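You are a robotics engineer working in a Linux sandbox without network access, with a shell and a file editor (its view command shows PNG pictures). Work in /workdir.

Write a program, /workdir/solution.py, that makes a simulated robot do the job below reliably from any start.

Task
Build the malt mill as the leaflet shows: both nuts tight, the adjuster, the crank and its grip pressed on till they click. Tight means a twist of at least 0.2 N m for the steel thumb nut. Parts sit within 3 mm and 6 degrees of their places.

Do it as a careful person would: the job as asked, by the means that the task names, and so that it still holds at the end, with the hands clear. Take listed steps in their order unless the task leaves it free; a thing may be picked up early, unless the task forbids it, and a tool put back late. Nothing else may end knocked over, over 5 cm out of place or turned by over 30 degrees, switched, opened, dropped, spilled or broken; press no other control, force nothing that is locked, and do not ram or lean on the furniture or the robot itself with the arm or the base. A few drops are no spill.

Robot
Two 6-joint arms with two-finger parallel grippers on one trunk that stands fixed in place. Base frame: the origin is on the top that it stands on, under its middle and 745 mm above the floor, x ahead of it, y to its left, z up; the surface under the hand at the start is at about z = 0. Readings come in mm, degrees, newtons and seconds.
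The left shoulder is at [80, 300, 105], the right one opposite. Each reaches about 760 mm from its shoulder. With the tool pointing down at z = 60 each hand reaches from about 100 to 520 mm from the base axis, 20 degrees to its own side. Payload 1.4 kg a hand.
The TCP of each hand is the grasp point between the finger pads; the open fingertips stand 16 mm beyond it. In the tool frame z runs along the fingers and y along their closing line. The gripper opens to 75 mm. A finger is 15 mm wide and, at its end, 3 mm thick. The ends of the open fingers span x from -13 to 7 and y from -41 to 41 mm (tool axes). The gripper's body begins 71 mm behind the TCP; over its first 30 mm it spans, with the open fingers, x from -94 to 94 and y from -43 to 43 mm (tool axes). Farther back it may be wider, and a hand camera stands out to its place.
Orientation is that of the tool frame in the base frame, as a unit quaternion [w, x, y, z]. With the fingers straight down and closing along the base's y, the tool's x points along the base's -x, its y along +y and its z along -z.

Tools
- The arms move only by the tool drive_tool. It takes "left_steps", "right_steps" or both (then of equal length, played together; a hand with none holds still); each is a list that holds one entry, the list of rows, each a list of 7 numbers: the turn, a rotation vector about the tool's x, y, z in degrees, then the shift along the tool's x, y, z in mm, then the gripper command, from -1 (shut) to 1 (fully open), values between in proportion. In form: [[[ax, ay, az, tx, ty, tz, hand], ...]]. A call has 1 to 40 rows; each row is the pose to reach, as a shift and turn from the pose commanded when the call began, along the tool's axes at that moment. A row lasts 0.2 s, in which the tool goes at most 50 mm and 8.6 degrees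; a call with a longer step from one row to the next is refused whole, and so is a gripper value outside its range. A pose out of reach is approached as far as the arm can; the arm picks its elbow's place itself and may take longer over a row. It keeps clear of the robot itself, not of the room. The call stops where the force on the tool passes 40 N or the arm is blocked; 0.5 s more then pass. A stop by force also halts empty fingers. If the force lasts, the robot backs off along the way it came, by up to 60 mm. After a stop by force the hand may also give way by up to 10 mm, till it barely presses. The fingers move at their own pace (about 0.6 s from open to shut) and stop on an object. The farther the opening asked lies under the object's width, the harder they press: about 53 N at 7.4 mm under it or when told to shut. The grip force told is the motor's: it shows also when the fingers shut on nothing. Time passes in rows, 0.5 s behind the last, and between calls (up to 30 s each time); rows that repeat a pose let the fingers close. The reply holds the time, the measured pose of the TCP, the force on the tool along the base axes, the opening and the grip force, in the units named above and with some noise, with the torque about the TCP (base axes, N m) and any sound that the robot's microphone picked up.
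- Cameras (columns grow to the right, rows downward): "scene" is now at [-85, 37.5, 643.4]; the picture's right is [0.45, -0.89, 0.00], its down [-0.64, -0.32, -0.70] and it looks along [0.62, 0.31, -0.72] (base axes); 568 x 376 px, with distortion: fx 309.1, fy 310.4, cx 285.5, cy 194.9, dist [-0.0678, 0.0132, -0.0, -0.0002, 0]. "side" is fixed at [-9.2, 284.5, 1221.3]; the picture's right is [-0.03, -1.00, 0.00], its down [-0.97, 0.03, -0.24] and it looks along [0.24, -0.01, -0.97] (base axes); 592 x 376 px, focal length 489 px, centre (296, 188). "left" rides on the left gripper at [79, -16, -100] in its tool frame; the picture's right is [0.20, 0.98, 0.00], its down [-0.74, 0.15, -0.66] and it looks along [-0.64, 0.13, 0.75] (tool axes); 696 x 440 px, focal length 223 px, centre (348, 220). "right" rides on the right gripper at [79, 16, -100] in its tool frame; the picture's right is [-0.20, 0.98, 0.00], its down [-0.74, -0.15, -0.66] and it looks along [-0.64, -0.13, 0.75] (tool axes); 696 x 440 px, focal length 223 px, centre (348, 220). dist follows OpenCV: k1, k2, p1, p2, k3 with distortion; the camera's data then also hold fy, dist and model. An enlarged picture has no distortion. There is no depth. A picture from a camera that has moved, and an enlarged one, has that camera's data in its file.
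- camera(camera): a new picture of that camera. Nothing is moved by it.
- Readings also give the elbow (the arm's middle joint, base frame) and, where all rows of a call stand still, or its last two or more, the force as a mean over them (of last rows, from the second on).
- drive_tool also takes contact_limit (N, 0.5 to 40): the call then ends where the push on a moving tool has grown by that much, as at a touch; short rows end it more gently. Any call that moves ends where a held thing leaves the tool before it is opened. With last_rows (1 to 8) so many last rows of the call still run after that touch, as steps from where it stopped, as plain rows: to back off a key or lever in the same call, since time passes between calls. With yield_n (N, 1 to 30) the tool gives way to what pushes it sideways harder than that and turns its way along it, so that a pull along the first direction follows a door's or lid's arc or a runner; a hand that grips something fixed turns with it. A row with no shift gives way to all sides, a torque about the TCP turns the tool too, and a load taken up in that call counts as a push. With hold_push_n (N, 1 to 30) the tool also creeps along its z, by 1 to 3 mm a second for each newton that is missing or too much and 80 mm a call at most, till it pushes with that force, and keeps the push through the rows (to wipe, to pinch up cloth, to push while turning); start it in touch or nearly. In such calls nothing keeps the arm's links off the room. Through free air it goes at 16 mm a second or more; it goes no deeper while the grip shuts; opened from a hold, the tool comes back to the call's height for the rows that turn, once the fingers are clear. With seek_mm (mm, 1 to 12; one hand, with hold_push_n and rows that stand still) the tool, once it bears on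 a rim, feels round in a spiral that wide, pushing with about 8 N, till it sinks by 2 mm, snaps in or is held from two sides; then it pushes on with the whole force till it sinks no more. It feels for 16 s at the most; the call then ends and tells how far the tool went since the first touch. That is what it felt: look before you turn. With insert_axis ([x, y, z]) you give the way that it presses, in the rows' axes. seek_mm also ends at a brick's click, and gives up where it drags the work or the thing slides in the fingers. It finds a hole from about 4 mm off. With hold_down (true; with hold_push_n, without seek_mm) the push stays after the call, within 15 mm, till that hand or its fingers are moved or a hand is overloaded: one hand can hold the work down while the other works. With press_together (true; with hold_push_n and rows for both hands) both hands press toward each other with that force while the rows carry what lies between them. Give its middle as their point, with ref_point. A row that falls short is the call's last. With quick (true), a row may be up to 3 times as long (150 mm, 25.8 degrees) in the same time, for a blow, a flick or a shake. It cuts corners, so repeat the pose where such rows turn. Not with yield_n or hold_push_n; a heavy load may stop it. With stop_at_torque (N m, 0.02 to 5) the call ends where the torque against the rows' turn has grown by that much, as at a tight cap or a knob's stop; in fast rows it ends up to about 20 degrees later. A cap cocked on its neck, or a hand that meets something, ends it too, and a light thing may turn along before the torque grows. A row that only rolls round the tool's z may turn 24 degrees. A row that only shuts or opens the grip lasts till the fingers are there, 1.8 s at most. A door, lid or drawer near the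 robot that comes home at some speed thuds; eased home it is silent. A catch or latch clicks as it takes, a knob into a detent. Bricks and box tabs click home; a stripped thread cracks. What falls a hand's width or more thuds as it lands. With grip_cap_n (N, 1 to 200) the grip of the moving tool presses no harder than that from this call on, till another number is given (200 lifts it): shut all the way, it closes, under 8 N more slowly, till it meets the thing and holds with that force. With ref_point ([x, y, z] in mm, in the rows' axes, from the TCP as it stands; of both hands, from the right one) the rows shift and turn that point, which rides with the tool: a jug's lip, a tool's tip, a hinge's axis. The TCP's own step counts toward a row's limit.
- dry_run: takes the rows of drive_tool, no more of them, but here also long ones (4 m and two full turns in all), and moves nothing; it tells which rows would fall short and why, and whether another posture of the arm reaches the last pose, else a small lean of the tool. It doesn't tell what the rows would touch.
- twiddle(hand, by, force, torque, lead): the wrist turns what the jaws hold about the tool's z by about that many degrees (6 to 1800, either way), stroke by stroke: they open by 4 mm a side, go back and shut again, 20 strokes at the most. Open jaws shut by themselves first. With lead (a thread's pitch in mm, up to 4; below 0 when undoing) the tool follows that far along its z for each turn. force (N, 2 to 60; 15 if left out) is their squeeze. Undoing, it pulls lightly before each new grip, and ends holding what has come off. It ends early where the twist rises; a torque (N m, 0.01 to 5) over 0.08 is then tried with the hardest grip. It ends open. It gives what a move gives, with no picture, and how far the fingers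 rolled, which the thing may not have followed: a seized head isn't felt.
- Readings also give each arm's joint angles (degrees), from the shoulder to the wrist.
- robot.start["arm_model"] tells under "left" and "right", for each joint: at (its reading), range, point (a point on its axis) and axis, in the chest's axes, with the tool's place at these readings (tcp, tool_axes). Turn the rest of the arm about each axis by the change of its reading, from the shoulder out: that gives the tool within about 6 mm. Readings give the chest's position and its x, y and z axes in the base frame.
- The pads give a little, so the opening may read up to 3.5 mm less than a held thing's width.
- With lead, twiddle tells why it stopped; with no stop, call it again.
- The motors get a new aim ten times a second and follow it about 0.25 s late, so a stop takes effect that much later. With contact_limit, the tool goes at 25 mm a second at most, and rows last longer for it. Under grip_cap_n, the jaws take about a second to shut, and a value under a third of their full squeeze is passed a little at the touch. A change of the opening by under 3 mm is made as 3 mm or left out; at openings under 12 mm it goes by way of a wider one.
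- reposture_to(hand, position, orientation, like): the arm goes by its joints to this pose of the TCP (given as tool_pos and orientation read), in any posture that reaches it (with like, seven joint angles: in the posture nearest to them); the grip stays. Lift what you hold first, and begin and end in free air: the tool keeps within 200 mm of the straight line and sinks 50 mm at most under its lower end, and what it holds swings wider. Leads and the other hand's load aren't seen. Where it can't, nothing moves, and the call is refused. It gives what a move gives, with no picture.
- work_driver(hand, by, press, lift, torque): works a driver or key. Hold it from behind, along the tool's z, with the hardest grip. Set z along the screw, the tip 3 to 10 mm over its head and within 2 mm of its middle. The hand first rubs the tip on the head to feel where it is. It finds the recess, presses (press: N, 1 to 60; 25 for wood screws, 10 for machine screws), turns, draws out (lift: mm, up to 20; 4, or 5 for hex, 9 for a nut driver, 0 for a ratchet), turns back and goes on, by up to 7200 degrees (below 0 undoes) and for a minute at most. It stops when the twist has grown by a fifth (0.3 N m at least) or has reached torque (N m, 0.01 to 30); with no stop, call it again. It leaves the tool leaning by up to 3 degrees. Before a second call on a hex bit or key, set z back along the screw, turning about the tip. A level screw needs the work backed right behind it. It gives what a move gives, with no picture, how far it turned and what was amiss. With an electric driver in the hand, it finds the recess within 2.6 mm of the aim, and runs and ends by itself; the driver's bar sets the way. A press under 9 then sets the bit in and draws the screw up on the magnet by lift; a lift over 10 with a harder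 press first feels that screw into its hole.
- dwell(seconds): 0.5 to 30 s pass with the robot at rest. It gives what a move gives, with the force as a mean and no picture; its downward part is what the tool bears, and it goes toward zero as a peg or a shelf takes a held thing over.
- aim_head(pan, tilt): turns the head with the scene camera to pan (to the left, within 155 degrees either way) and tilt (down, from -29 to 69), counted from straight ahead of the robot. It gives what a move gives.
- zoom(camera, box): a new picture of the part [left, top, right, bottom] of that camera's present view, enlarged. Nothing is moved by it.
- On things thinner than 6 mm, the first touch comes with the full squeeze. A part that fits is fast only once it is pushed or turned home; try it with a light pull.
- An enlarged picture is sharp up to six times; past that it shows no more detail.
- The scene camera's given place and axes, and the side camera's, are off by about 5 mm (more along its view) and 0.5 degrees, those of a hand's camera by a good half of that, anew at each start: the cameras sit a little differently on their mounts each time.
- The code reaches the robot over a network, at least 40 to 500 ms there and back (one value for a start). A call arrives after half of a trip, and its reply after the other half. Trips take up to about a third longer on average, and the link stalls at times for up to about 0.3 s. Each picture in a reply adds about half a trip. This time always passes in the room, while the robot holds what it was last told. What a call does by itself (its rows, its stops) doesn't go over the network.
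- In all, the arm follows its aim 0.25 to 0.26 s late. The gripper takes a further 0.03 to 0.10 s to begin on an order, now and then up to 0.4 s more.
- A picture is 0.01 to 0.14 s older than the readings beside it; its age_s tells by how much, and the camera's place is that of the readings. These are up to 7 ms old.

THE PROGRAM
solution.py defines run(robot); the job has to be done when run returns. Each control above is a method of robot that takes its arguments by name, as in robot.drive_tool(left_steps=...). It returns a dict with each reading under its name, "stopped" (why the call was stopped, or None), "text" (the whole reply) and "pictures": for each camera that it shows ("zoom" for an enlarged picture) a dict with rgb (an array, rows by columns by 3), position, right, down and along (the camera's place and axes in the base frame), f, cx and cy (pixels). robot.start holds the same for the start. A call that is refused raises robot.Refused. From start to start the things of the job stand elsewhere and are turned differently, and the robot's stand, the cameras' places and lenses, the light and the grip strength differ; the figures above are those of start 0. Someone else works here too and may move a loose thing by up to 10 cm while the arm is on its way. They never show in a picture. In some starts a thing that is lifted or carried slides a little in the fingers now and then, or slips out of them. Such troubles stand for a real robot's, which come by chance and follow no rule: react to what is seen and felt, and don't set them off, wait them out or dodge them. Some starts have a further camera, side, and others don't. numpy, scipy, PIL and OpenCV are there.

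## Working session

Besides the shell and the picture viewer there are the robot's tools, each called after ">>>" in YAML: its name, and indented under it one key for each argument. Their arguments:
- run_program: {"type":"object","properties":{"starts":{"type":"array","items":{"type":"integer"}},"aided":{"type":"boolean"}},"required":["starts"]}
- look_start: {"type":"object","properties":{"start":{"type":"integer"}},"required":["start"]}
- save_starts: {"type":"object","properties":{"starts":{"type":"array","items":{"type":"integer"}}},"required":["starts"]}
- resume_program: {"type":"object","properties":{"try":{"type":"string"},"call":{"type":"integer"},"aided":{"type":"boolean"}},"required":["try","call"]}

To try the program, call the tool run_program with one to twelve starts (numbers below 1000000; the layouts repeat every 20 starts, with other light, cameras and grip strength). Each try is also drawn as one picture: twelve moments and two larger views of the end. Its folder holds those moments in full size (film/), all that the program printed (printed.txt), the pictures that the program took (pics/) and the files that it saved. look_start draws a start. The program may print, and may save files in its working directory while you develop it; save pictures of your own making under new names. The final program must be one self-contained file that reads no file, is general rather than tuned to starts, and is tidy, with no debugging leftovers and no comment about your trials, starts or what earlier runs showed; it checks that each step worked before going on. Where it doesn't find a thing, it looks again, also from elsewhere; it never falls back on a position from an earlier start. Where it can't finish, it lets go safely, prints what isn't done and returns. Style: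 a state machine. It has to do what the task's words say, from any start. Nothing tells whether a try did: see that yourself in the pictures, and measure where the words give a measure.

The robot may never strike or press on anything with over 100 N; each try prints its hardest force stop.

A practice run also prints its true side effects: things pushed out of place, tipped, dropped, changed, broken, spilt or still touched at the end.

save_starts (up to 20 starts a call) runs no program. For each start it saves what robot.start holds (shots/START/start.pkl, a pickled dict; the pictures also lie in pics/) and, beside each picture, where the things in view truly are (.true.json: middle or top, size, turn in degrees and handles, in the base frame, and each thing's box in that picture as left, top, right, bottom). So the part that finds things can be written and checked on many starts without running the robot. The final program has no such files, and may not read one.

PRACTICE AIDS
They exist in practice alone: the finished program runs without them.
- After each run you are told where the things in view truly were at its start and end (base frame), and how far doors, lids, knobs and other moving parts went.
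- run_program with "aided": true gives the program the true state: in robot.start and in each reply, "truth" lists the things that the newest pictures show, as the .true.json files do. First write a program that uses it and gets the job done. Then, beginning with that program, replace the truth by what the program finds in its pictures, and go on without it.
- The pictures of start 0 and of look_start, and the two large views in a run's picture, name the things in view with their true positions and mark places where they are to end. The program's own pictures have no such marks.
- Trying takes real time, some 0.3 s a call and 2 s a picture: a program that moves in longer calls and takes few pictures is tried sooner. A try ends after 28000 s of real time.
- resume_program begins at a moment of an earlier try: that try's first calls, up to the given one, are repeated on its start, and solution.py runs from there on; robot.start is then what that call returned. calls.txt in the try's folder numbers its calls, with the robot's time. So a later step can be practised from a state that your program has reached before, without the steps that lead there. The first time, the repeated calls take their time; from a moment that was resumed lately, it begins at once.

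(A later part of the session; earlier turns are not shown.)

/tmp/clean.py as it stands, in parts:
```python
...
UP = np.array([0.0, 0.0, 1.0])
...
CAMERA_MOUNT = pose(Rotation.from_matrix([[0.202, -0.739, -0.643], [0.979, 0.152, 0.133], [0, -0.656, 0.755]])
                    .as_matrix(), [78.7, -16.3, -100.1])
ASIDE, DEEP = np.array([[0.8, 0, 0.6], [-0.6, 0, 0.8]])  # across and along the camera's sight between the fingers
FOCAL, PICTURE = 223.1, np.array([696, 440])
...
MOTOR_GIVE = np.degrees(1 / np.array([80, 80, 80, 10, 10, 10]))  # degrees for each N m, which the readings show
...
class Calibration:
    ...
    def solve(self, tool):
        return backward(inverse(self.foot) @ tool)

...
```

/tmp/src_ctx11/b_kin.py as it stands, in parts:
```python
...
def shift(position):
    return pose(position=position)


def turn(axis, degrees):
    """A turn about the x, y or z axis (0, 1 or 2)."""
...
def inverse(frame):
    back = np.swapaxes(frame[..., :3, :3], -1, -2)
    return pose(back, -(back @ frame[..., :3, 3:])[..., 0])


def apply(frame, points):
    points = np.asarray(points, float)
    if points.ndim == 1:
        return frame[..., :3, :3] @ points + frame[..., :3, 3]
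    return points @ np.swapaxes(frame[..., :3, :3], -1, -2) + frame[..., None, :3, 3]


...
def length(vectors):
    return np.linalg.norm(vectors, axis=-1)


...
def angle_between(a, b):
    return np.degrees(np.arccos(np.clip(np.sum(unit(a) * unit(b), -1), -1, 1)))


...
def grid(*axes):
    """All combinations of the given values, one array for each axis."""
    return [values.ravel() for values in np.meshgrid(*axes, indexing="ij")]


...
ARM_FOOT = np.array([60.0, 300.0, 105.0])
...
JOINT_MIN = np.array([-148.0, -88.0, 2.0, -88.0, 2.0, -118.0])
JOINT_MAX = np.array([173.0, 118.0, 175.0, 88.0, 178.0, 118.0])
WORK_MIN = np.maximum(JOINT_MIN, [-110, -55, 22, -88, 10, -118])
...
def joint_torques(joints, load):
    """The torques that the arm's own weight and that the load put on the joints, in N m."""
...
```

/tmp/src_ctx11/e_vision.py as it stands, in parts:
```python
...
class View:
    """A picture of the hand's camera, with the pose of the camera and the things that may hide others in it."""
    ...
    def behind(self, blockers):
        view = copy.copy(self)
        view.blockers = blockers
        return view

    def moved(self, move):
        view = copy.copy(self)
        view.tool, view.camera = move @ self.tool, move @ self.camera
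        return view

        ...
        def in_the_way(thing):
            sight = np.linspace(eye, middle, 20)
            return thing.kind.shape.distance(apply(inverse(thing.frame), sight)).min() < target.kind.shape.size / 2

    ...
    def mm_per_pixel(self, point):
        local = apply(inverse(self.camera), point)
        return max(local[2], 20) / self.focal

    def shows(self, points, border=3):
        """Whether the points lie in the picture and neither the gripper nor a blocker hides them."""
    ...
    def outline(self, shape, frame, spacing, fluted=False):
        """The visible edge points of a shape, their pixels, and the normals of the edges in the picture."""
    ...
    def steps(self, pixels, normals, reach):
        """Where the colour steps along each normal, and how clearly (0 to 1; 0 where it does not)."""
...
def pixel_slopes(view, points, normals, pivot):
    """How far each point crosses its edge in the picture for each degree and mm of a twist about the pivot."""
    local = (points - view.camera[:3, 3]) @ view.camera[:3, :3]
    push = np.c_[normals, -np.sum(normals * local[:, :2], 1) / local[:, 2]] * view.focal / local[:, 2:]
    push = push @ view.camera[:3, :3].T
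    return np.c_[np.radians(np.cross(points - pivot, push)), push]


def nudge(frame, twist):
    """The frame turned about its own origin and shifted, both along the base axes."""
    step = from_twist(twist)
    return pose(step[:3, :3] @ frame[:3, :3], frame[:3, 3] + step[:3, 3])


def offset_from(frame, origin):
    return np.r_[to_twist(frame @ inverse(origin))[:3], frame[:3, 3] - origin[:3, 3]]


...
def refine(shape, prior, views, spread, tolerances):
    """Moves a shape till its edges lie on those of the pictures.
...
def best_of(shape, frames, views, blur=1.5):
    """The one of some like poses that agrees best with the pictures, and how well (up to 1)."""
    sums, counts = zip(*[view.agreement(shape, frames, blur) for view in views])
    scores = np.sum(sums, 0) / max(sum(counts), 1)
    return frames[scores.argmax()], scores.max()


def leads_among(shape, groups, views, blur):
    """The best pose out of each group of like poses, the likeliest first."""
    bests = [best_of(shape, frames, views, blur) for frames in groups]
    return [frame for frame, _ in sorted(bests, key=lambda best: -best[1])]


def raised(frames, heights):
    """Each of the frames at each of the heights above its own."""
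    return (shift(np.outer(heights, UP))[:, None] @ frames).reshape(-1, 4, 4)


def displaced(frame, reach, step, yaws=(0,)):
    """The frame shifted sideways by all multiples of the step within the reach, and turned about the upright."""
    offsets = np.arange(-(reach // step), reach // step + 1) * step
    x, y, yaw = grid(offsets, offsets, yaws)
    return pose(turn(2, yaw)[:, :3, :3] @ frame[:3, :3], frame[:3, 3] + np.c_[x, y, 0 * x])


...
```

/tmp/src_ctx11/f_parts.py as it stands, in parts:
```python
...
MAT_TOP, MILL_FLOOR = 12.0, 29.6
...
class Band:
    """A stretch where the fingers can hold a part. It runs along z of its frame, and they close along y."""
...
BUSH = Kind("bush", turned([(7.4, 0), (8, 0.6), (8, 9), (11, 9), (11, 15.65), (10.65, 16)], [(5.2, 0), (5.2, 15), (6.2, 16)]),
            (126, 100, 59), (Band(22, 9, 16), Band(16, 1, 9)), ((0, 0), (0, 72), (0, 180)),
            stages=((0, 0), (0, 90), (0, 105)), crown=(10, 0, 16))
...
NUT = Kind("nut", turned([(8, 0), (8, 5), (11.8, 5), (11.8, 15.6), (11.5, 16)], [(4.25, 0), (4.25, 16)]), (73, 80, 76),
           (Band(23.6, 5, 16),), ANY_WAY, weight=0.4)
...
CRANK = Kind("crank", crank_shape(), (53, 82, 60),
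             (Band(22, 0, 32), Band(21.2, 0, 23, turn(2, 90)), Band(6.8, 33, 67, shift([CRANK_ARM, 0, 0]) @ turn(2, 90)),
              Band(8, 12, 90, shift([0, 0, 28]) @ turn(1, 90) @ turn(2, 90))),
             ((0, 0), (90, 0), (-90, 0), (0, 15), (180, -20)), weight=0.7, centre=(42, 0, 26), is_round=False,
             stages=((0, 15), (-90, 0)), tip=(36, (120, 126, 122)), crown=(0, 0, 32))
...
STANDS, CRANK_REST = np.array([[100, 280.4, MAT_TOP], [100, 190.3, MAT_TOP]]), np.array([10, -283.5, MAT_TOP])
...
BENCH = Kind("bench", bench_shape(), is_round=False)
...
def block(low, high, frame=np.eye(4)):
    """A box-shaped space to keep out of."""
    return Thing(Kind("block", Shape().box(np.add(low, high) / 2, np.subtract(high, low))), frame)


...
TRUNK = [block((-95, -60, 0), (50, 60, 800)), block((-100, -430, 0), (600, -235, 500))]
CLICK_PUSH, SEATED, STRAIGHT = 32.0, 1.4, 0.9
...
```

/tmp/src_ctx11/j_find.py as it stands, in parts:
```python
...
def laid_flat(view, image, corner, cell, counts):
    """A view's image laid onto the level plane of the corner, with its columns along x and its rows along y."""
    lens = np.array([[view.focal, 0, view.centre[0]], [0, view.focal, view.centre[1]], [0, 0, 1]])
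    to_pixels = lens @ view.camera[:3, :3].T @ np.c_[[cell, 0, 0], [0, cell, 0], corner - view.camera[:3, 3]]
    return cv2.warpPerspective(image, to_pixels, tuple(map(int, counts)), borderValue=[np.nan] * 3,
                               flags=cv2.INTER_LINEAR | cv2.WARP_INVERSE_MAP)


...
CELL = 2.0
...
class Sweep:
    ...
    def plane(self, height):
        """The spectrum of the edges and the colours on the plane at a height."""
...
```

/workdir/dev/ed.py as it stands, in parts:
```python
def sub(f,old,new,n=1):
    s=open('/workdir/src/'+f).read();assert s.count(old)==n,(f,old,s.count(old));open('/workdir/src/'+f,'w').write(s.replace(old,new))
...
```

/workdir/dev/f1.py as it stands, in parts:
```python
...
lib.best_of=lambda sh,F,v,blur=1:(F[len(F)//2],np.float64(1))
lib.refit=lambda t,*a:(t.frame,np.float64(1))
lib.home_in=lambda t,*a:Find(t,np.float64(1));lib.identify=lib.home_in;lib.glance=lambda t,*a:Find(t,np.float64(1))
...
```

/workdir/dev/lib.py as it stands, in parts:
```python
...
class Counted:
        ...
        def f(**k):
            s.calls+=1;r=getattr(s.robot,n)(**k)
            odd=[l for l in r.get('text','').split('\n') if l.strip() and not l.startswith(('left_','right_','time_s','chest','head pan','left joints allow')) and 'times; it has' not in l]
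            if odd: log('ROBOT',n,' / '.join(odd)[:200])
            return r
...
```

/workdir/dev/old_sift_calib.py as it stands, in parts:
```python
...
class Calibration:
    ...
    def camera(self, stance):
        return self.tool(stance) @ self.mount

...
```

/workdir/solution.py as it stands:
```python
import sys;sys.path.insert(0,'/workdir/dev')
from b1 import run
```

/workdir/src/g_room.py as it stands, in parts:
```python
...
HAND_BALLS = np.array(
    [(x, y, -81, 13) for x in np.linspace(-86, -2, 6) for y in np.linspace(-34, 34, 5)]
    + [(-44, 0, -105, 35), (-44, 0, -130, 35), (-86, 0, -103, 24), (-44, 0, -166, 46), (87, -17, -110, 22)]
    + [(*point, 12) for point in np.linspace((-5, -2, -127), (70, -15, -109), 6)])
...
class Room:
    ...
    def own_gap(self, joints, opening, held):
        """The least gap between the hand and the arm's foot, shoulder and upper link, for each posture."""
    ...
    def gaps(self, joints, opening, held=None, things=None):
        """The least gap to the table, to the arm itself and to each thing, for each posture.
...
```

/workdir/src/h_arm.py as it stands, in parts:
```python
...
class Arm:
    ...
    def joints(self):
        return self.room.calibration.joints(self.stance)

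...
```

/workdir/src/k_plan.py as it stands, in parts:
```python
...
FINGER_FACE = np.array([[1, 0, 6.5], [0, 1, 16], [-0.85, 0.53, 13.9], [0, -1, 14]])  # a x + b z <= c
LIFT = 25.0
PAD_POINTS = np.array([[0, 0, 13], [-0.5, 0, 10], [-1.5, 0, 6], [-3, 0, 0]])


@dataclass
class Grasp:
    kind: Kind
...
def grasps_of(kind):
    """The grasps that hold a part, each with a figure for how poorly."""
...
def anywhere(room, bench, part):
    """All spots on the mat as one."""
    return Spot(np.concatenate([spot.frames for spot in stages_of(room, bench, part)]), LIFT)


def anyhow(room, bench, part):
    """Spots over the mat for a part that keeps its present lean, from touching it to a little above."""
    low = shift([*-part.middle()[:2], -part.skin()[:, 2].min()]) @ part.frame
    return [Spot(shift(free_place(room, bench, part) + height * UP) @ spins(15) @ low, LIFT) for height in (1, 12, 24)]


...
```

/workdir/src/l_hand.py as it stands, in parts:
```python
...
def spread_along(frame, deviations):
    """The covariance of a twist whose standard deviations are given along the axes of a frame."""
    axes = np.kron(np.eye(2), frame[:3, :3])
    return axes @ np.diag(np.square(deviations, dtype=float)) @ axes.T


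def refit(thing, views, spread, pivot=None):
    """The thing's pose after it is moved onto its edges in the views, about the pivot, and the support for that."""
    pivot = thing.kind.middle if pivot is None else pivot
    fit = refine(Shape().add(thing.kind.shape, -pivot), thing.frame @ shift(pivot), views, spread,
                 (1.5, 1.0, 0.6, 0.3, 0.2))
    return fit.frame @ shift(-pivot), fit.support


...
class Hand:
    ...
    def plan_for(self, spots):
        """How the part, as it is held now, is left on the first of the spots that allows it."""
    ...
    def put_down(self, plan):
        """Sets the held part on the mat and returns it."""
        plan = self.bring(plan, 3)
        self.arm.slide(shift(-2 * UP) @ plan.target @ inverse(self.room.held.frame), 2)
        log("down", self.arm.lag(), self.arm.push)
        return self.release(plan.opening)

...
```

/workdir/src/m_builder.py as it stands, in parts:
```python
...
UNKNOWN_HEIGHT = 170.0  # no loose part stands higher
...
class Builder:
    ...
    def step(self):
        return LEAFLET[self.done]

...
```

```bash
cd /workdir; sed -i 's/^lib.refit=lambda/lib.greenness=lambda v,F:np.ones(len(F))\nlib.refit=lambda/' dev/f1.py; awk 'length>120 && $0 !~ /^ *(log\(|LOG\.)/ && $0 !~ /# dev$/ {print FILENAME":"FNR": "$0}' src/*.py
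```

```text
src/b_kin.py:135:     points = [np.broadcast_to(ARM_FOOT, across.shape)] + [f[..., :3, 3] for f in (shoulder, elbow, knuckle, wrist, wrist)]
src/d_shapes.py:36:                 passes &= (np.hypot(at[:, 0] - x, at[:, 1] - y) < radius - margin) & (at[:, 2] > low) & (at[:, 2] < high)
src/e_vision.py:51:         return self.behind([thing for thing in things if thing is not target and not thing.is_block and in_the_way(thing)])
src/f_parts.py:143: BUSH = Kind("bush", turned([(7.4, 0), (8, 0.6), (8, 9), (11, 9), (11, 15.65), (10.65, 16)], [(5.2, 0), (5.2, 15), (6.2, 16)]),
src/f_parts.py:159:              (Band(22, 0, 32), Band(21.2, 0, 23, turn(2, 90)), Band(6.8, 33, 67, shift([CRANK_ARM, 0, 0]) @ turn(2, 90)),
src/g_room.py:87:             gaps[1][folded] = np.minimum(self.own_gap(joints[folded], opening, held) + 4, self.own_gap(read, opening, None))
src/g_room.py:111:             costs = 5 * closer + 2 * np.maximum(14 - gaps.min(1), 0) + 0.1 * np.abs(steps[:len(path)] - 32) + min(rank, 2)
src/g_room.py:153:         joints = start + share * (goal - start) + raised + self.random.normal(0, 1, (60, 6)) * [3, 3, 4, 8, 6, 8] * width
src/h_arm.py:59:         aim = np.clip(self.reading - MOTOR_GIVE * joint_torques(self.reading, self.load)[1], JOINT_MIN + 1, JOINT_MAX - 1)
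src/h_arm.py:118:         path = self.room.calibration.solve(np.array([nudge(start, twist * share) for share in np.linspace(0, 1, count)]))
src/j_find.py:121:                     flat = cv2.resize(laid_flat(view, image, corner, CELL / 2, 2 * (last - first)), None, fx=0.5, fy=0.5)
src/j_find.py:138:             spectra, colours = map(np.array, zip(*[self.plane(4 * round((floor + height) / 4)) for floor in self.floors]))
src/j_find.py:147:             peaks = levels, rows, columns = np.nonzero((best == ndimage.maximum_filter(best, (3, 7, 7))) & (best > 0.15))
src/j_find.py:148:             places = shift(np.c_[self.low + CELL * np.c_[columns, rows], self.floors[levels]]) @ turn(2, best_yaw[peaks])
src/j_find.py:202:                 if angle_between(view.camera[:3, 3] - face[0], outward * thing.frame[:3, 2]) < 72 and view.shows(face).all():
src/j_find.py:219:     edges = np.average([fit.support + 0.5 * best_of(shape, fit.frame[None], [view], 1)[1] for fit, view in zip(fits, views)],
src/k_plan.py:20:         blank = dict(rgb=np.zeros((*PICTURE[::-1].astype(int), 3), np.uint8), f=FOCAL, cx=PICTURE[0] / 2, cy=PICTURE[1] / 2)
src/k_plan.py:40:         touch = np.all(apply(inverse(frames), np.outer(along, UP))[..., ::2] @ FINGER_FACE[:, :2].T < FINGER_FACE[:, 2], -1)
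src/k_plan.py:46:         balls = np.concatenate([finger, finger * [1, -1, 1, 1], HAND_BALLS + [0, 0, 0, 3], [[*CAMERA_MOUNT[:3, 3], 32]]])
src/k_plan.py:144:     spaces += [length(places - apply(bench.frame, fixture)) - 30 for fixture in (*STANDS, CRANK_REST, (100, 0, MAT_TOP))]
src/k_plan.py:210:     """The grasp with which a nut can be turned farthest on its way to its seat, and the first and last angle of that."""
src/l_hand.py:73:         leads = [frame] + leads_among(shape, [displaced(frame, 112, 4, [yaw]) for yaw in range(-36, 37, 4)], [view], 4)[:3]
src/l_hand.py:105:         leads = [lead] + leads_among(CRANK.shape, [raised(lead @ turn(2, np.arange(-3, 3.1, 0.5)), (-6, 0, 6))], [view], 1.5)
src/l_hand.py:275:             return tool @ shift(pad + np.outer(aside, ASIDE) + np.outer(deep, DEEP)) @ turn(1, angle) @ shift(-pad) @ held
src/l_hand.py:279:             return fit[1] - (fit is not fits[0]) * (0.04 + 0.02 * slide + 0.003 * length(offset_from(fit[0], part.frame)[:3]))
src/l_hand.py:281:         fits, angles = [refit(part, views, spread_along(tool, [1, 2, 1, 0.7, 0.7, 0.7]), pivot)], np.arange(-8, 8, 90 / shape.size)
src/l_hand.py:329:                 views = [view.behind(view.blockers + [part for part in mill.parts if part is not host]) for view in views]
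src/l_hand.py:401:             free = np.argmin(np.r_[np.isfinite(costs) & (room.gaps(joints, arm.width + 10, things=others).min(1) > 2), False])
src/l_hand.py:461:         """Looks at a seat from the side, and from further sides if in doubt; returns the part as it is there, or None."""
src/m_builder.py:82:         room.things = [block((100, -250, 0), (700, 950, UNKNOWN_HEIGHT)), block((580, -450, 0), (780, 1050, 600))] + TRUNK
src/m_builder.py:96:         outline = np.r_[np.stack(grid((-112, 0, 112), (-68, 68), [-20]), 1), np.stack(grid((-75, 75), (-15, 15), [128]), 1)]
src/m_builder.py:132:         views = [self.hand.look_from(patch(place, 125), (290, 350), (0, 10), above=UNKNOWN_HEIGHT + 20) for place in places]
src/m_builder.py:134:             bench.frame = refine(BENCH.shape, bench.frame, views, [0.01, 0.01, 0.5, 3, 3, 0.01], (4, 2.5, 1.5, 1, 0.6)).frame
src/m_builder.py:283:         if unfastened and step.kind is NUT or now.efforts < 2 and (unfastened or amiss) or now.efforts < 4 and askew > STRAIGHT:
src/m_builder.py:333:                 now.part = hand.put_down(hand.plan_for([anywhere(room, self.bench, part)] + anyhow(room, self.bench, part)))
```

```bash
cd /workdir; sed -n 33,37p src/d_shapes.py; echo ...; sed -n 116,150p src/j_find.py; echo ...; sed -n 196,224p src/j_find.py
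```

```text
            passes = True
            for step in (enter, leave):
                at = points + way * step[:, None]
                passes &= (np.hypot(at[:, 0] - x, at[:, 1] - y) < radius - margin) & (at[:, 2] > low) & (at[:, 2] < high)
            hidden &= ~passes
...
            for view, image in zip(self.views, self.images):
                nadir, above = (view.camera[:2, 3] - self.low) / CELL, (view.camera[2, 3] - height) / CELL
                first, last = [np.clip(nadir + side * 1.2 * above, 0, self.counts).astype(int) for side in (-1, 1)]
                if np.all(last - first > 4):
                    corner = np.r_[self.low + (first - 0.25) * CELL, height]
                    flat = cv2.resize(laid_flat(view, image, corner, CELL / 2, 2 * (last - first)), None, fx=0.5, fy=0.5)
                    seen, window = edge_field(flat, 2 + view.grain), np.s_[first[1]:last[1], first[0]:last[0]]
                    rows, columns = np.ogrid[window]
                    slant = ((columns - nadir[0]) ** 2 + (rows - nadir[1]) ** 2) / above ** 2
                    weight = np.isfinite(seen) / (1 + slant) ** 6
                    edges[window] += np.nan_to_num(seen) * weight
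                    colours[window] += np.nan_to_num(flat) * weight[..., None]
                    weights[window] += weight
            self.planes[height] = (fft.fft2((edges / weights).astype(np.complex64)),
                                   np.uint8(colours / np.maximum(weights - 0.01, 1e-6)[..., None]))
        return self.planes[height]

    def hunches(self, kind):
        """The poses in which the part, as seen from above, fits the edges and the colours best."""
        found = []
        for turns in kind.lies:
            points, ways, face, height = from_above(kind, turns)
            spectra, colours = map(np.array, zip(*[self.plane(4 * round((floor + height) / 4)) for floor in self.floors]))
            best, best_yaw = np.zeros((2, *spectra.shape), np.float32)
            for yaw in [0] if kind.is_round and turns[1] % 180 == 0 else np.arange(0, 360, 650 / kind.shape.size):
                rotation, template = turn(2, yaw)[:2, :2], np.zeros(spectra.shape[1:], np.complex64)
                columns, rows = np.round(points @ rotation.T / CELL).astype(int).T
                np.add.at(template, (rows, columns), -doubled(ways @ rotation.T) / (len(points) + 15))
                scores = fft.ifft2(spectra * fft.fft2(template).conj()).real
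                best_yaw[scores > best] = yaw
                np.maximum(best, scores, out=best)
            peaks = levels, rows, columns = np.nonzero((best == ndimage.maximum_filter(best, (3, 7, 7))) & (best > 0.15))
            places = shift(np.c_[self.low + CELL * np.c_[columns, rows], self.floors[levels]]) @ turn(2, best_yaw[peaks])
            cells = np.clip(np.round((apply(places, face)[..., :2] - self.low) / CELL), 0, self.counts - 1).astype(int)
            seen = np.median(colours[levels[:, None], cells[..., 1], cells[..., 0]], 1)
...
            heights, seen = view.colours(thing)
            _, green, blue = seen[np.abs(heights - 127.5) < 4].T + 4
            signs += [4 * np.median(np.log(green / blue)) - 1.5] if len(green) > 1 else []
        elif thing.kind is GRIP:
            for end, outward in ((0, -1), (60, 1)):
                face = apply(thing.frame, np.concatenate([apply(spins(60), [radius, 0, end]) for radius in (2, 7)]))
                if angle_between(view.camera[:3, 3] - face[0], outward * thing.frame[:3, 2]) < 72 and view.shows(face).all():
                    middle, rim = np.median(view.colours_at(face).sum(1).reshape(2, -1), 1) + 10
                    signs.append(outward * (8 * np.log(rim / middle) - 1))
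    return np.clip(np.mean(signs), 0, 1) if signs else 0.0


def home_in(thing, views, supports):
    """Fits a resting part that lies within some mm and degrees of its guessed pose; a true one scores above 0.5."""
    kind = thing.kind
    shape, frame = Shape().add(kind.shape, -kind.middle), thing.frame @ shift(kind.middle)
    lean = 5 if abs(frame[2, 2]) < 0.99 or not kind.is_round else 1
    frame = best_of(shape, np.concatenate([displaced(shift(height * UP) @ frame, 4.5, 1.5, (-3, 0, 3))
                                           for height in ((-4, -2, 0) if lean > 1 else (0,))]), views, 2)[0]
    if lean > 1:
        frame = best_of(shape, tipped(frame, 16, 2), views, 2)[0]
    frame = refine(shape, frame, views, [lean, lean, 5, 3, 3, 1.5], (2.0, 1.2, 0.8, 0.5)).frame
    fits = [refine(shape, frame, [view], [0.4, 0.4, 0.4, 1.5, 1.5, 0.5], (1.5, 0.8, 0.5)) for view in views]
    edges = np.average([fit.support + 0.5 * best_of(shape, fit.frame[None], [view], 1)[1] for fit, view in zip(fits, views)],
                       weights=[fit.points + 1 for fit in fits])
    thing = Thing(kind, frame @ shift(-kind.middle))
    body, tip = off_colour(thing, views)
    return Find(thing, edges - 0.15 * max(body - 2, 0) - np.clip(0.07 * (tip - 2), 0, 0.3)
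                - 0.3 * looks_like_twin(thing, views) - np.clip(0.04 * (abs(thing.gap(supports)) - 2), 0, 0.25))
```

```bash
cd /workdir/dev; cat > /tmp/e.py <<'E'
from ed import *
sub('b_kin.py',"points = [np.broadcast_to(ARM_FOOT, across.shape)] + [f[..., :3, 3] for f in (shoulder, elbow, knuckle, wrist, wrist)]",
"points = [np.broadcast_to(ARM_FOOT, across.shape)]\n    points += [frame[..., :3, 3] for frame in (shoulder, elbow, knuckle, wrist, wrist)]")
sub('d_shapes.py',"passes &= (np.hypot(at[:, 0] - x, at[:, 1] - y) < radius - margin) & (at[:, 2] > low) & (at[:, 2] < high)",
"passes &= (length(at[:, :2] - (x, y)) < radius - margin) & (at[:, 2] > low) & (at[:, 2] < high)")
sub('e_vision.py',"return self.behind([thing for thing in things if thing is not target and not thing.is_block and in_the_way(thing)])",
"return self.behind([thing for thing in things\n                            if thing is not target and not thing.is_block and in_the_way(thing)])")
sub('f_parts.py',"(10.65, 16)], [(5.2, 0), (5.2, 15), (6.2, 16)]),","(10.65, 16)],\n                           [(5.2, 0), (5.2, 15), (6.2, 16)]),")
sub('f_parts.py',"Band(21.2, 0, 23, turn(2, 90)), Band(6.8","Band(21.2, 0, 23, turn(2, 90)),\n              Band(6.8")
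sub('g_room.py',"            gaps[1][folded] = np.minimum(self.own_gap(joints[folded], opening, held) + 4, self.own_gap(read, opening, None))",
"            gaps[1][folded] = np.minimum(self.own_gap(joints[folded], opening, held) + 4,\n                                         self.own_gap(read, opening, None))")
sub('g_room.py',"costs = 5 * closer + 2 * np.maximum(14 - gaps.min(1), 0) + 0.1 * np.abs(steps[:len(path)] - 32) + min(rank, 2)\n            options.append((costs.min(),",
"costs = 5 * closer + 2 * np.maximum(14 - gaps.min(1), 0) + 0.1 * np.abs(steps[:len(path)] - 32)\n            options.append((costs.min() + min(rank, 2),")
sub('g_room.py',"        joints = start + share * (goal - start) + raised + self.random.normal(0, 1, (60, 6)) * [3, 3, 4, 8, 6, 8] * width\n        joints = np.clip(joints, WORK_MIN",
"        scatter = self.random.normal(0, 1, (60, 6)) * [3, 3, 4, 8, 6, 8] * width\n        joints = np.clip(start + share * (goal - start) + raised + scatter, WORK_MIN")
sub('h_arm.py',"        aim = np.clip(self.reading - MOTOR_GIVE * joint_torques(self.reading, self.load)[1], JOINT_MIN + 1, JOINT_MAX - 1)",
"        give = MOTOR_GIVE * joint_torques(self.reading, self.load)[1]\n        aim = np.clip(self.reading - give, JOINT_MIN + 1, JOINT_MAX - 1)")
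sub('h_arm.py',"        path = self.room.calibration.solve(np.array([nudge(start, twist * share) for share in np.linspace(0, 1, count)]))",
"        tools = np.array([nudge(start, twist * share) for share in np.linspace(0, 1, count)])\n        path = self.room.calibration.solve(tools)")
sub('j_find.py',"flat = cv2.resize(laid_flat(view, image, corner, CELL / 2, 2 * (last - first)), None, fx=0.5, fy=0.5)",
"fine = laid_flat(view, image, corner, CELL / 2, 2 * (last - first))\n                    flat = cv2.resize(fine, None, fx=0.5, fy=0.5)")
sub('j_find.py',"spectra, colours = map(np.array, zip(*[self.plane(4 * round((floor + height) / 4)) for floor in self.floors]))",
"planes = [self.plane(4 * round((floor + height) / 4)) for floor in self.floors]\n            spectra, colours = map(np.array, zip(*planes))")
sub('j_find.py',"""            peaks = levels, rows, columns = np.nonzero((best == ndimage.maximum_filter(best, (3, 7, 7))) & (best > 0.15))
            places = shift(np.c_[self.low + CELL * np.c_[columns, rows], self.floors[levels]]) @ turn(2, best_yaw[peaks])
""","""            peaks = (best == ndimage.maximum_filter(best, (3, 7, 7))) & (best > 0.15)
            levels, rows, columns = np.nonzero(peaks)
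            places = shift(np.c_[self.low + CELL * np.c_[columns, rows], self.floors[levels]])
            places = places @ turn(2, best_yaw[peaks])
""")
sub('j_find.py',"""                if angle_between(view.camera[:3, 3] - face[0], outward * thing.frame[:3, 2]) < 72 and view.shows(face).all():
""","""                slant = angle_between(view.camera[:3, 3] - face[0], outward * thing.frame[:3, 2])
                if slant < 72 and view.shows(face).all():
""")
sub('j_find.py',"""    edges = np.average([fit.support + 0.5 * best_of(shape, fit.frame[None], [view], 1)[1] for fit, view in zip(fits, views)],
                       weights=[fit.points + 1 for fit in fits])
""","""    scores = [fit.support + 0.5 * best_of(shape, fit.frame[None], [view], 1)[1] for fit, view in zip(fits, views)]
    edges = np.average(scores, weights=[fit.points + 1 for fit in fits])
""")
sub('k_plan.py',"""        blank = dict(rgb=np.zeros((*PICTURE[::-1].astype(int), 3), np.uint8), f=FOCAL, cx=PICTURE[0] / 2, cy=PICTURE[1] / 2)
        view, pad = View(blank, None, self.width), apply(self.frame, PAD_POINTS[1])
        view.tool, view.camera = self.frame, self.frame @ CAMERA_MOUNT
        points, _, normals = view.outline(self.kind.shape, np.eye(4), 2.5)
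        slopes = pixel_slopes(view, points, normals, pad) * view.mm_per_pixel(pad) / np.sqrt(max(len(points), 12) / 133)
        spread = np.linalg.inv(slopes.T @ slopes + np.linalg.inv(spread_along(self.frame, [2, 5, 2, 3, 1, 3])))
""","""        view, pad = BLANK_VIEW.moved(self.frame), apply(self.frame, PAD_POINTS[1])
        view.opening = self.width
        points, _, normals = view.outline(self.kind.shape, np.eye(4), 2.5)
        slopes = pixel_slopes(view, points, normals, pad) * view.mm_per_pixel(pad)
        evidence = slopes.T @ slopes * 133 / max(len(points), 12)
        spread = np.linalg.inv(evidence + np.linalg.inv(spread_along(self.frame, [2, 5, 2, 3, 1, 3])))
""")
sub('k_plan.py',"""[-3, 0, 0]])

""","""[-3, 0, 0]])
BLANK_VIEW = View(dict(rgb=np.zeros((*PICTURE[::-1], 3), np.uint8), f=FOCAL, cx=PICTURE[0] / 2, cy=PICTURE[1] / 2), None)
BLANK_VIEW.tool, BLANK_VIEW.camera = np.eye(4), CAMERA_MOUNT

""".replace("BLANK_VIEW = View(dict(rgb=np.zeros((*PICTURE[::-1], 3), np.uint8), f=FOCAL, cx=PICTURE[0] / 2, cy=PICTURE[1] / 2), None)","BLANK_PICTURE = dict(rgb=np.zeros((*PICTURE[::-1], 3), np.uint8), f=FOCAL, cx=PICTURE[0] / 2, cy=PICTURE[1] / 2)\nBLANK_VIEW = View(BLANK_PICTURE, stance=None)"))
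sub('k_plan.py',"        touch = np.all(apply(inverse(frames), np.outer(along, UP))[..., ::2] @ FINGER_FACE[:, :2].T < FINGER_FACE[:, 2], -1)",
"        on_finger = apply(inverse(frames), np.outer(along, UP))[..., ::2]\n        touch = np.all(on_finger @ FINGER_FACE[:, :2].T < FINGER_FACE[:, 2], -1)")
sub('k_plan.py',"balls = np.concatenate([finger, finger * [1, -1, 1, 1], HAND_BALLS + [0, 0, 0, 3], [[*CAMERA_MOUNT[:3, 3], 32]]])",
"balls = np.r_[finger, finger * [1, -1, 1, 1], HAND_BALLS + [0, 0, 0, 3], [[*CAMERA_MOUNT[:3, 3], 32]]]")
sub('k_plan.py',"    spaces += [length(places - apply(bench.frame, fixture)) - 30 for fixture in (*STANDS, CRANK_REST, (100, 0, MAT_TOP))]",
"    fixtures = apply(bench.frame, [*STANDS, CRANK_REST, (100, 0, MAT_TOP)])\n    spaces += [length(places - fixture) - 30 for fixture in fixtures]")
sub('k_plan.py',"can be turned farthest on its way to its seat, and the first and last angle of that.","can be turned farthest on its way down, and the first and last angle of that.")
sub('l_hand.py',"        leads = [frame] + leads_among(shape, [displaced(frame, 112, 4, [yaw]) for yaw in range(-36, 37, 4)], [view], 4)[:3]",
"        guesses = [displaced(frame, 112, 4, [yaw]) for yaw in range(-36, 37, 4)]\n        leads = [frame] + leads_among(shape, guesses, [view], 4)[:3]")
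sub('l_hand.py',"        leads = [lead] + leads_among(CRANK.shape, [raised(lead @ turn(2, np.arange(-3, 3.1, 0.5)), (-6, 0, 6))], [view], 1.5)",
"        guesses = raised(lead @ turn(2, np.arange(-3, 3.1, 0.5)), (-6, 0, 6))\n        leads = [lead] + leads_among(CRANK.shape, [guesses], [view], 1.5)")
sub('l_hand.py',"            return tool @ shift(pad + np.outer(aside, ASIDE) + np.outer(deep, DEEP)) @ turn(1, angle) @ shift(-pad) @ held",
"            slides = shift(np.outer(aside, ASIDE) + np.outer(deep, DEEP))\n            return tool @ slides @ shift(pad) @ turn(1, angle) @ shift(-pad) @ held")
sub('l_hand.py',"            return fit[1] - (fit is not fits[0]) * (0.04 + 0.02 * slide + 0.003 * length(offset_from(fit[0], part.frame)[:3]))",
"            angle = length(offset_from(fit[0], part.frame)[:3])\n            return fit[1] - (fit is not fits[0]) * (0.04 + 0.02 * slide + 0.003 * angle)")
sub('l_hand.py',"""        fits, angles = [refit(part, views, spread_along(tool, [1, 2, 1, 0.7, 0.7, 0.7]), pivot)], np.arange(-8, 8, 90 / shape.size)
""","""        fits = [refit(part, views, spread_along(tool, [1, 2, 1, 0.7, 0.7, 0.7]), pivot)]
        angles = np.arange(-8, 8, 90 / shape.size)
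""")
sub('l_hand.py',"                views = [view.behind(view.blockers + [part for part in mill.parts if part is not host]) for view in views]",
"                others = [part for part in mill.parts if part is not host]\n                views = [view.behind(view.blockers + others) for view in views]")
sub('l_hand.py',"            free = np.argmin(np.r_[np.isfinite(costs) & (room.gaps(joints, arm.width + 10, things=others).min(1) > 2), False])",
"            gaps = room.gaps(joints, arm.width + 10, things=others).min(1)\n            free = np.argmin(np.r_[np.isfinite(costs) & (gaps > 2), False])")
sub('l_hand.py',"Looks at a seat from the side, and from further sides if in doubt; returns the part as it is there, or None.","Looks at a seat from one side, or from more if in doubt; returns the part as it is there, or None.")
sub('m_builder.py',"        room.things = [block((100, -250, 0), (700, 950, UNKNOWN_HEIGHT)), block((580, -450, 0), (780, 1050, 600))] + TRUNK",
"        unknown = [block((100, -250, 0), (700, 950, UNKNOWN_HEIGHT)), block((580, -450, 0), (780, 1050, 600))]\n        room.things = unknown + TRUNK")
sub('m_builder.py',"[-20]), 1), np.stack(grid((-75, 75)","[-20]), 1),\n                        np.stack(grid((-75, 75)")
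sub('m_builder.py',"above=UNKNOWN_HEIGHT + 20) for place in places]","above=UNKNOWN_HEIGHT + 20)\n                 for place in places]")
sub('m_builder.py',"            bench.frame = refine(BENCH.shape, bench.frame, views, [0.01, 0.01, 0.5, 3, 3, 0.01], (4, 2.5, 1.5, 1, 0.6)).frame",
"            spread = [0.01, 0.01, 0.5, 3, 3, 0.01]\n            bench.frame = refine(BENCH.shape, bench.frame, views, spread, (4, 2.5, 1.5, 1, 0.6)).frame")
sub('m_builder.py',"        if unfastened and step.kind is NUT or now.efforts < 2 and (unfastened or amiss) or now.efforts < 4 and askew > STRAIGHT:",
"        if (unfastened and step.kind is NUT or now.efforts < 2 and (unfastened or amiss)\n                or now.efforts < 4 and askew > STRAIGHT):")
sub('m_builder.py',"                now.part = hand.put_down(hand.plan_for([anywhere(room, self.bench, part)] + anyhow(room, self.bench, part)))",
"                spots = [anywhere(room, self.bench, part)] + anyhow(room, self.bench, part)\n                now.part = hand.put_down(hand.plan_for(spots))")
E
PYTHONPATH=. python /tmp/e.py; cd ..; ./build /tmp/clean.py; awk 'length>120' /tmp/clean.py; python -m pyflakes /tmp/clean.py 2>&1 | head; cd dev; (python f1.py 3 > /tmp/f1.txt 2>&1 & python t13.py 202 2>&1 | tail -5 | cut -c1-250; python - <<'E'
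from lib import *
print([round(g.doubt,2) for g in grasps_of(BUSH)[::40]])
E
wait); tail -c 400 /tmp/f1.txt; grep TROUBLE /tmp/log.txt | cut -c1-300
```

```text
2722 lines; over 120: 0 ; leftovers: []
python3.13: No module named pyflakes
202 || 40s, short 0.62 
[np.float64(0.74), np.float64(1.16), np.float64(0.66), np.float64(1.49), np.float64(0.28), np.float64(1.42), np.float64(0.79), np.float64(1.01), np.float64(0.86), np.float64(0.95), np.float64(1.38), np.float64(0.4), np.float64(1.48), np.float64(0.56), np.float64(1.33)]
4 CHECK 1112/0 | 14 PRESS 1120/0 | 14 CHECK 1141/0 | 14 PRESS 1150/0 | 14 CHECK 1171/0 | 15 INSPECT 1180/0 | 15 GRASP 1187/0 | 15 PUT_DOWN 1200/37 | 15 INSPECT 1218/1 | 15 GRASP 1224/1 | 15 INSERT 1237/9 | 15 SEAT 1259/0 | 15 CHECK 1278/0 | 15 PRESS 1290/0 | 15 SEAT 1299/4 | 15 CHECK 1318/0 | 15 PRESS 1331/0 | 15 SEAT 1340/4 | 15 CHECK 1359/0 | 16 PARK 1371/0 | The mill is built.
16 DONE 1379/0 | 
```

```bash
cd /workdir; ./go 16; cat solution.py; rm -rf /tmp/src_036; cp -r src /tmp/src_036; df -h /workdir /tmp | tail -2; free -m
```

```text
import sys;sys.path.insert(0,'/workdir/dev')
import h
def run(robot): h.run(robot,until=16,state=None)
/dev/vda        252G   17G   66G  20% /
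/dev/vda        252G   17G   66G  20% /
               total        used        free      shared  buff/cache   available
Mem:            3984         391        3425          13         446        3593
Swap:              0           0           0
```

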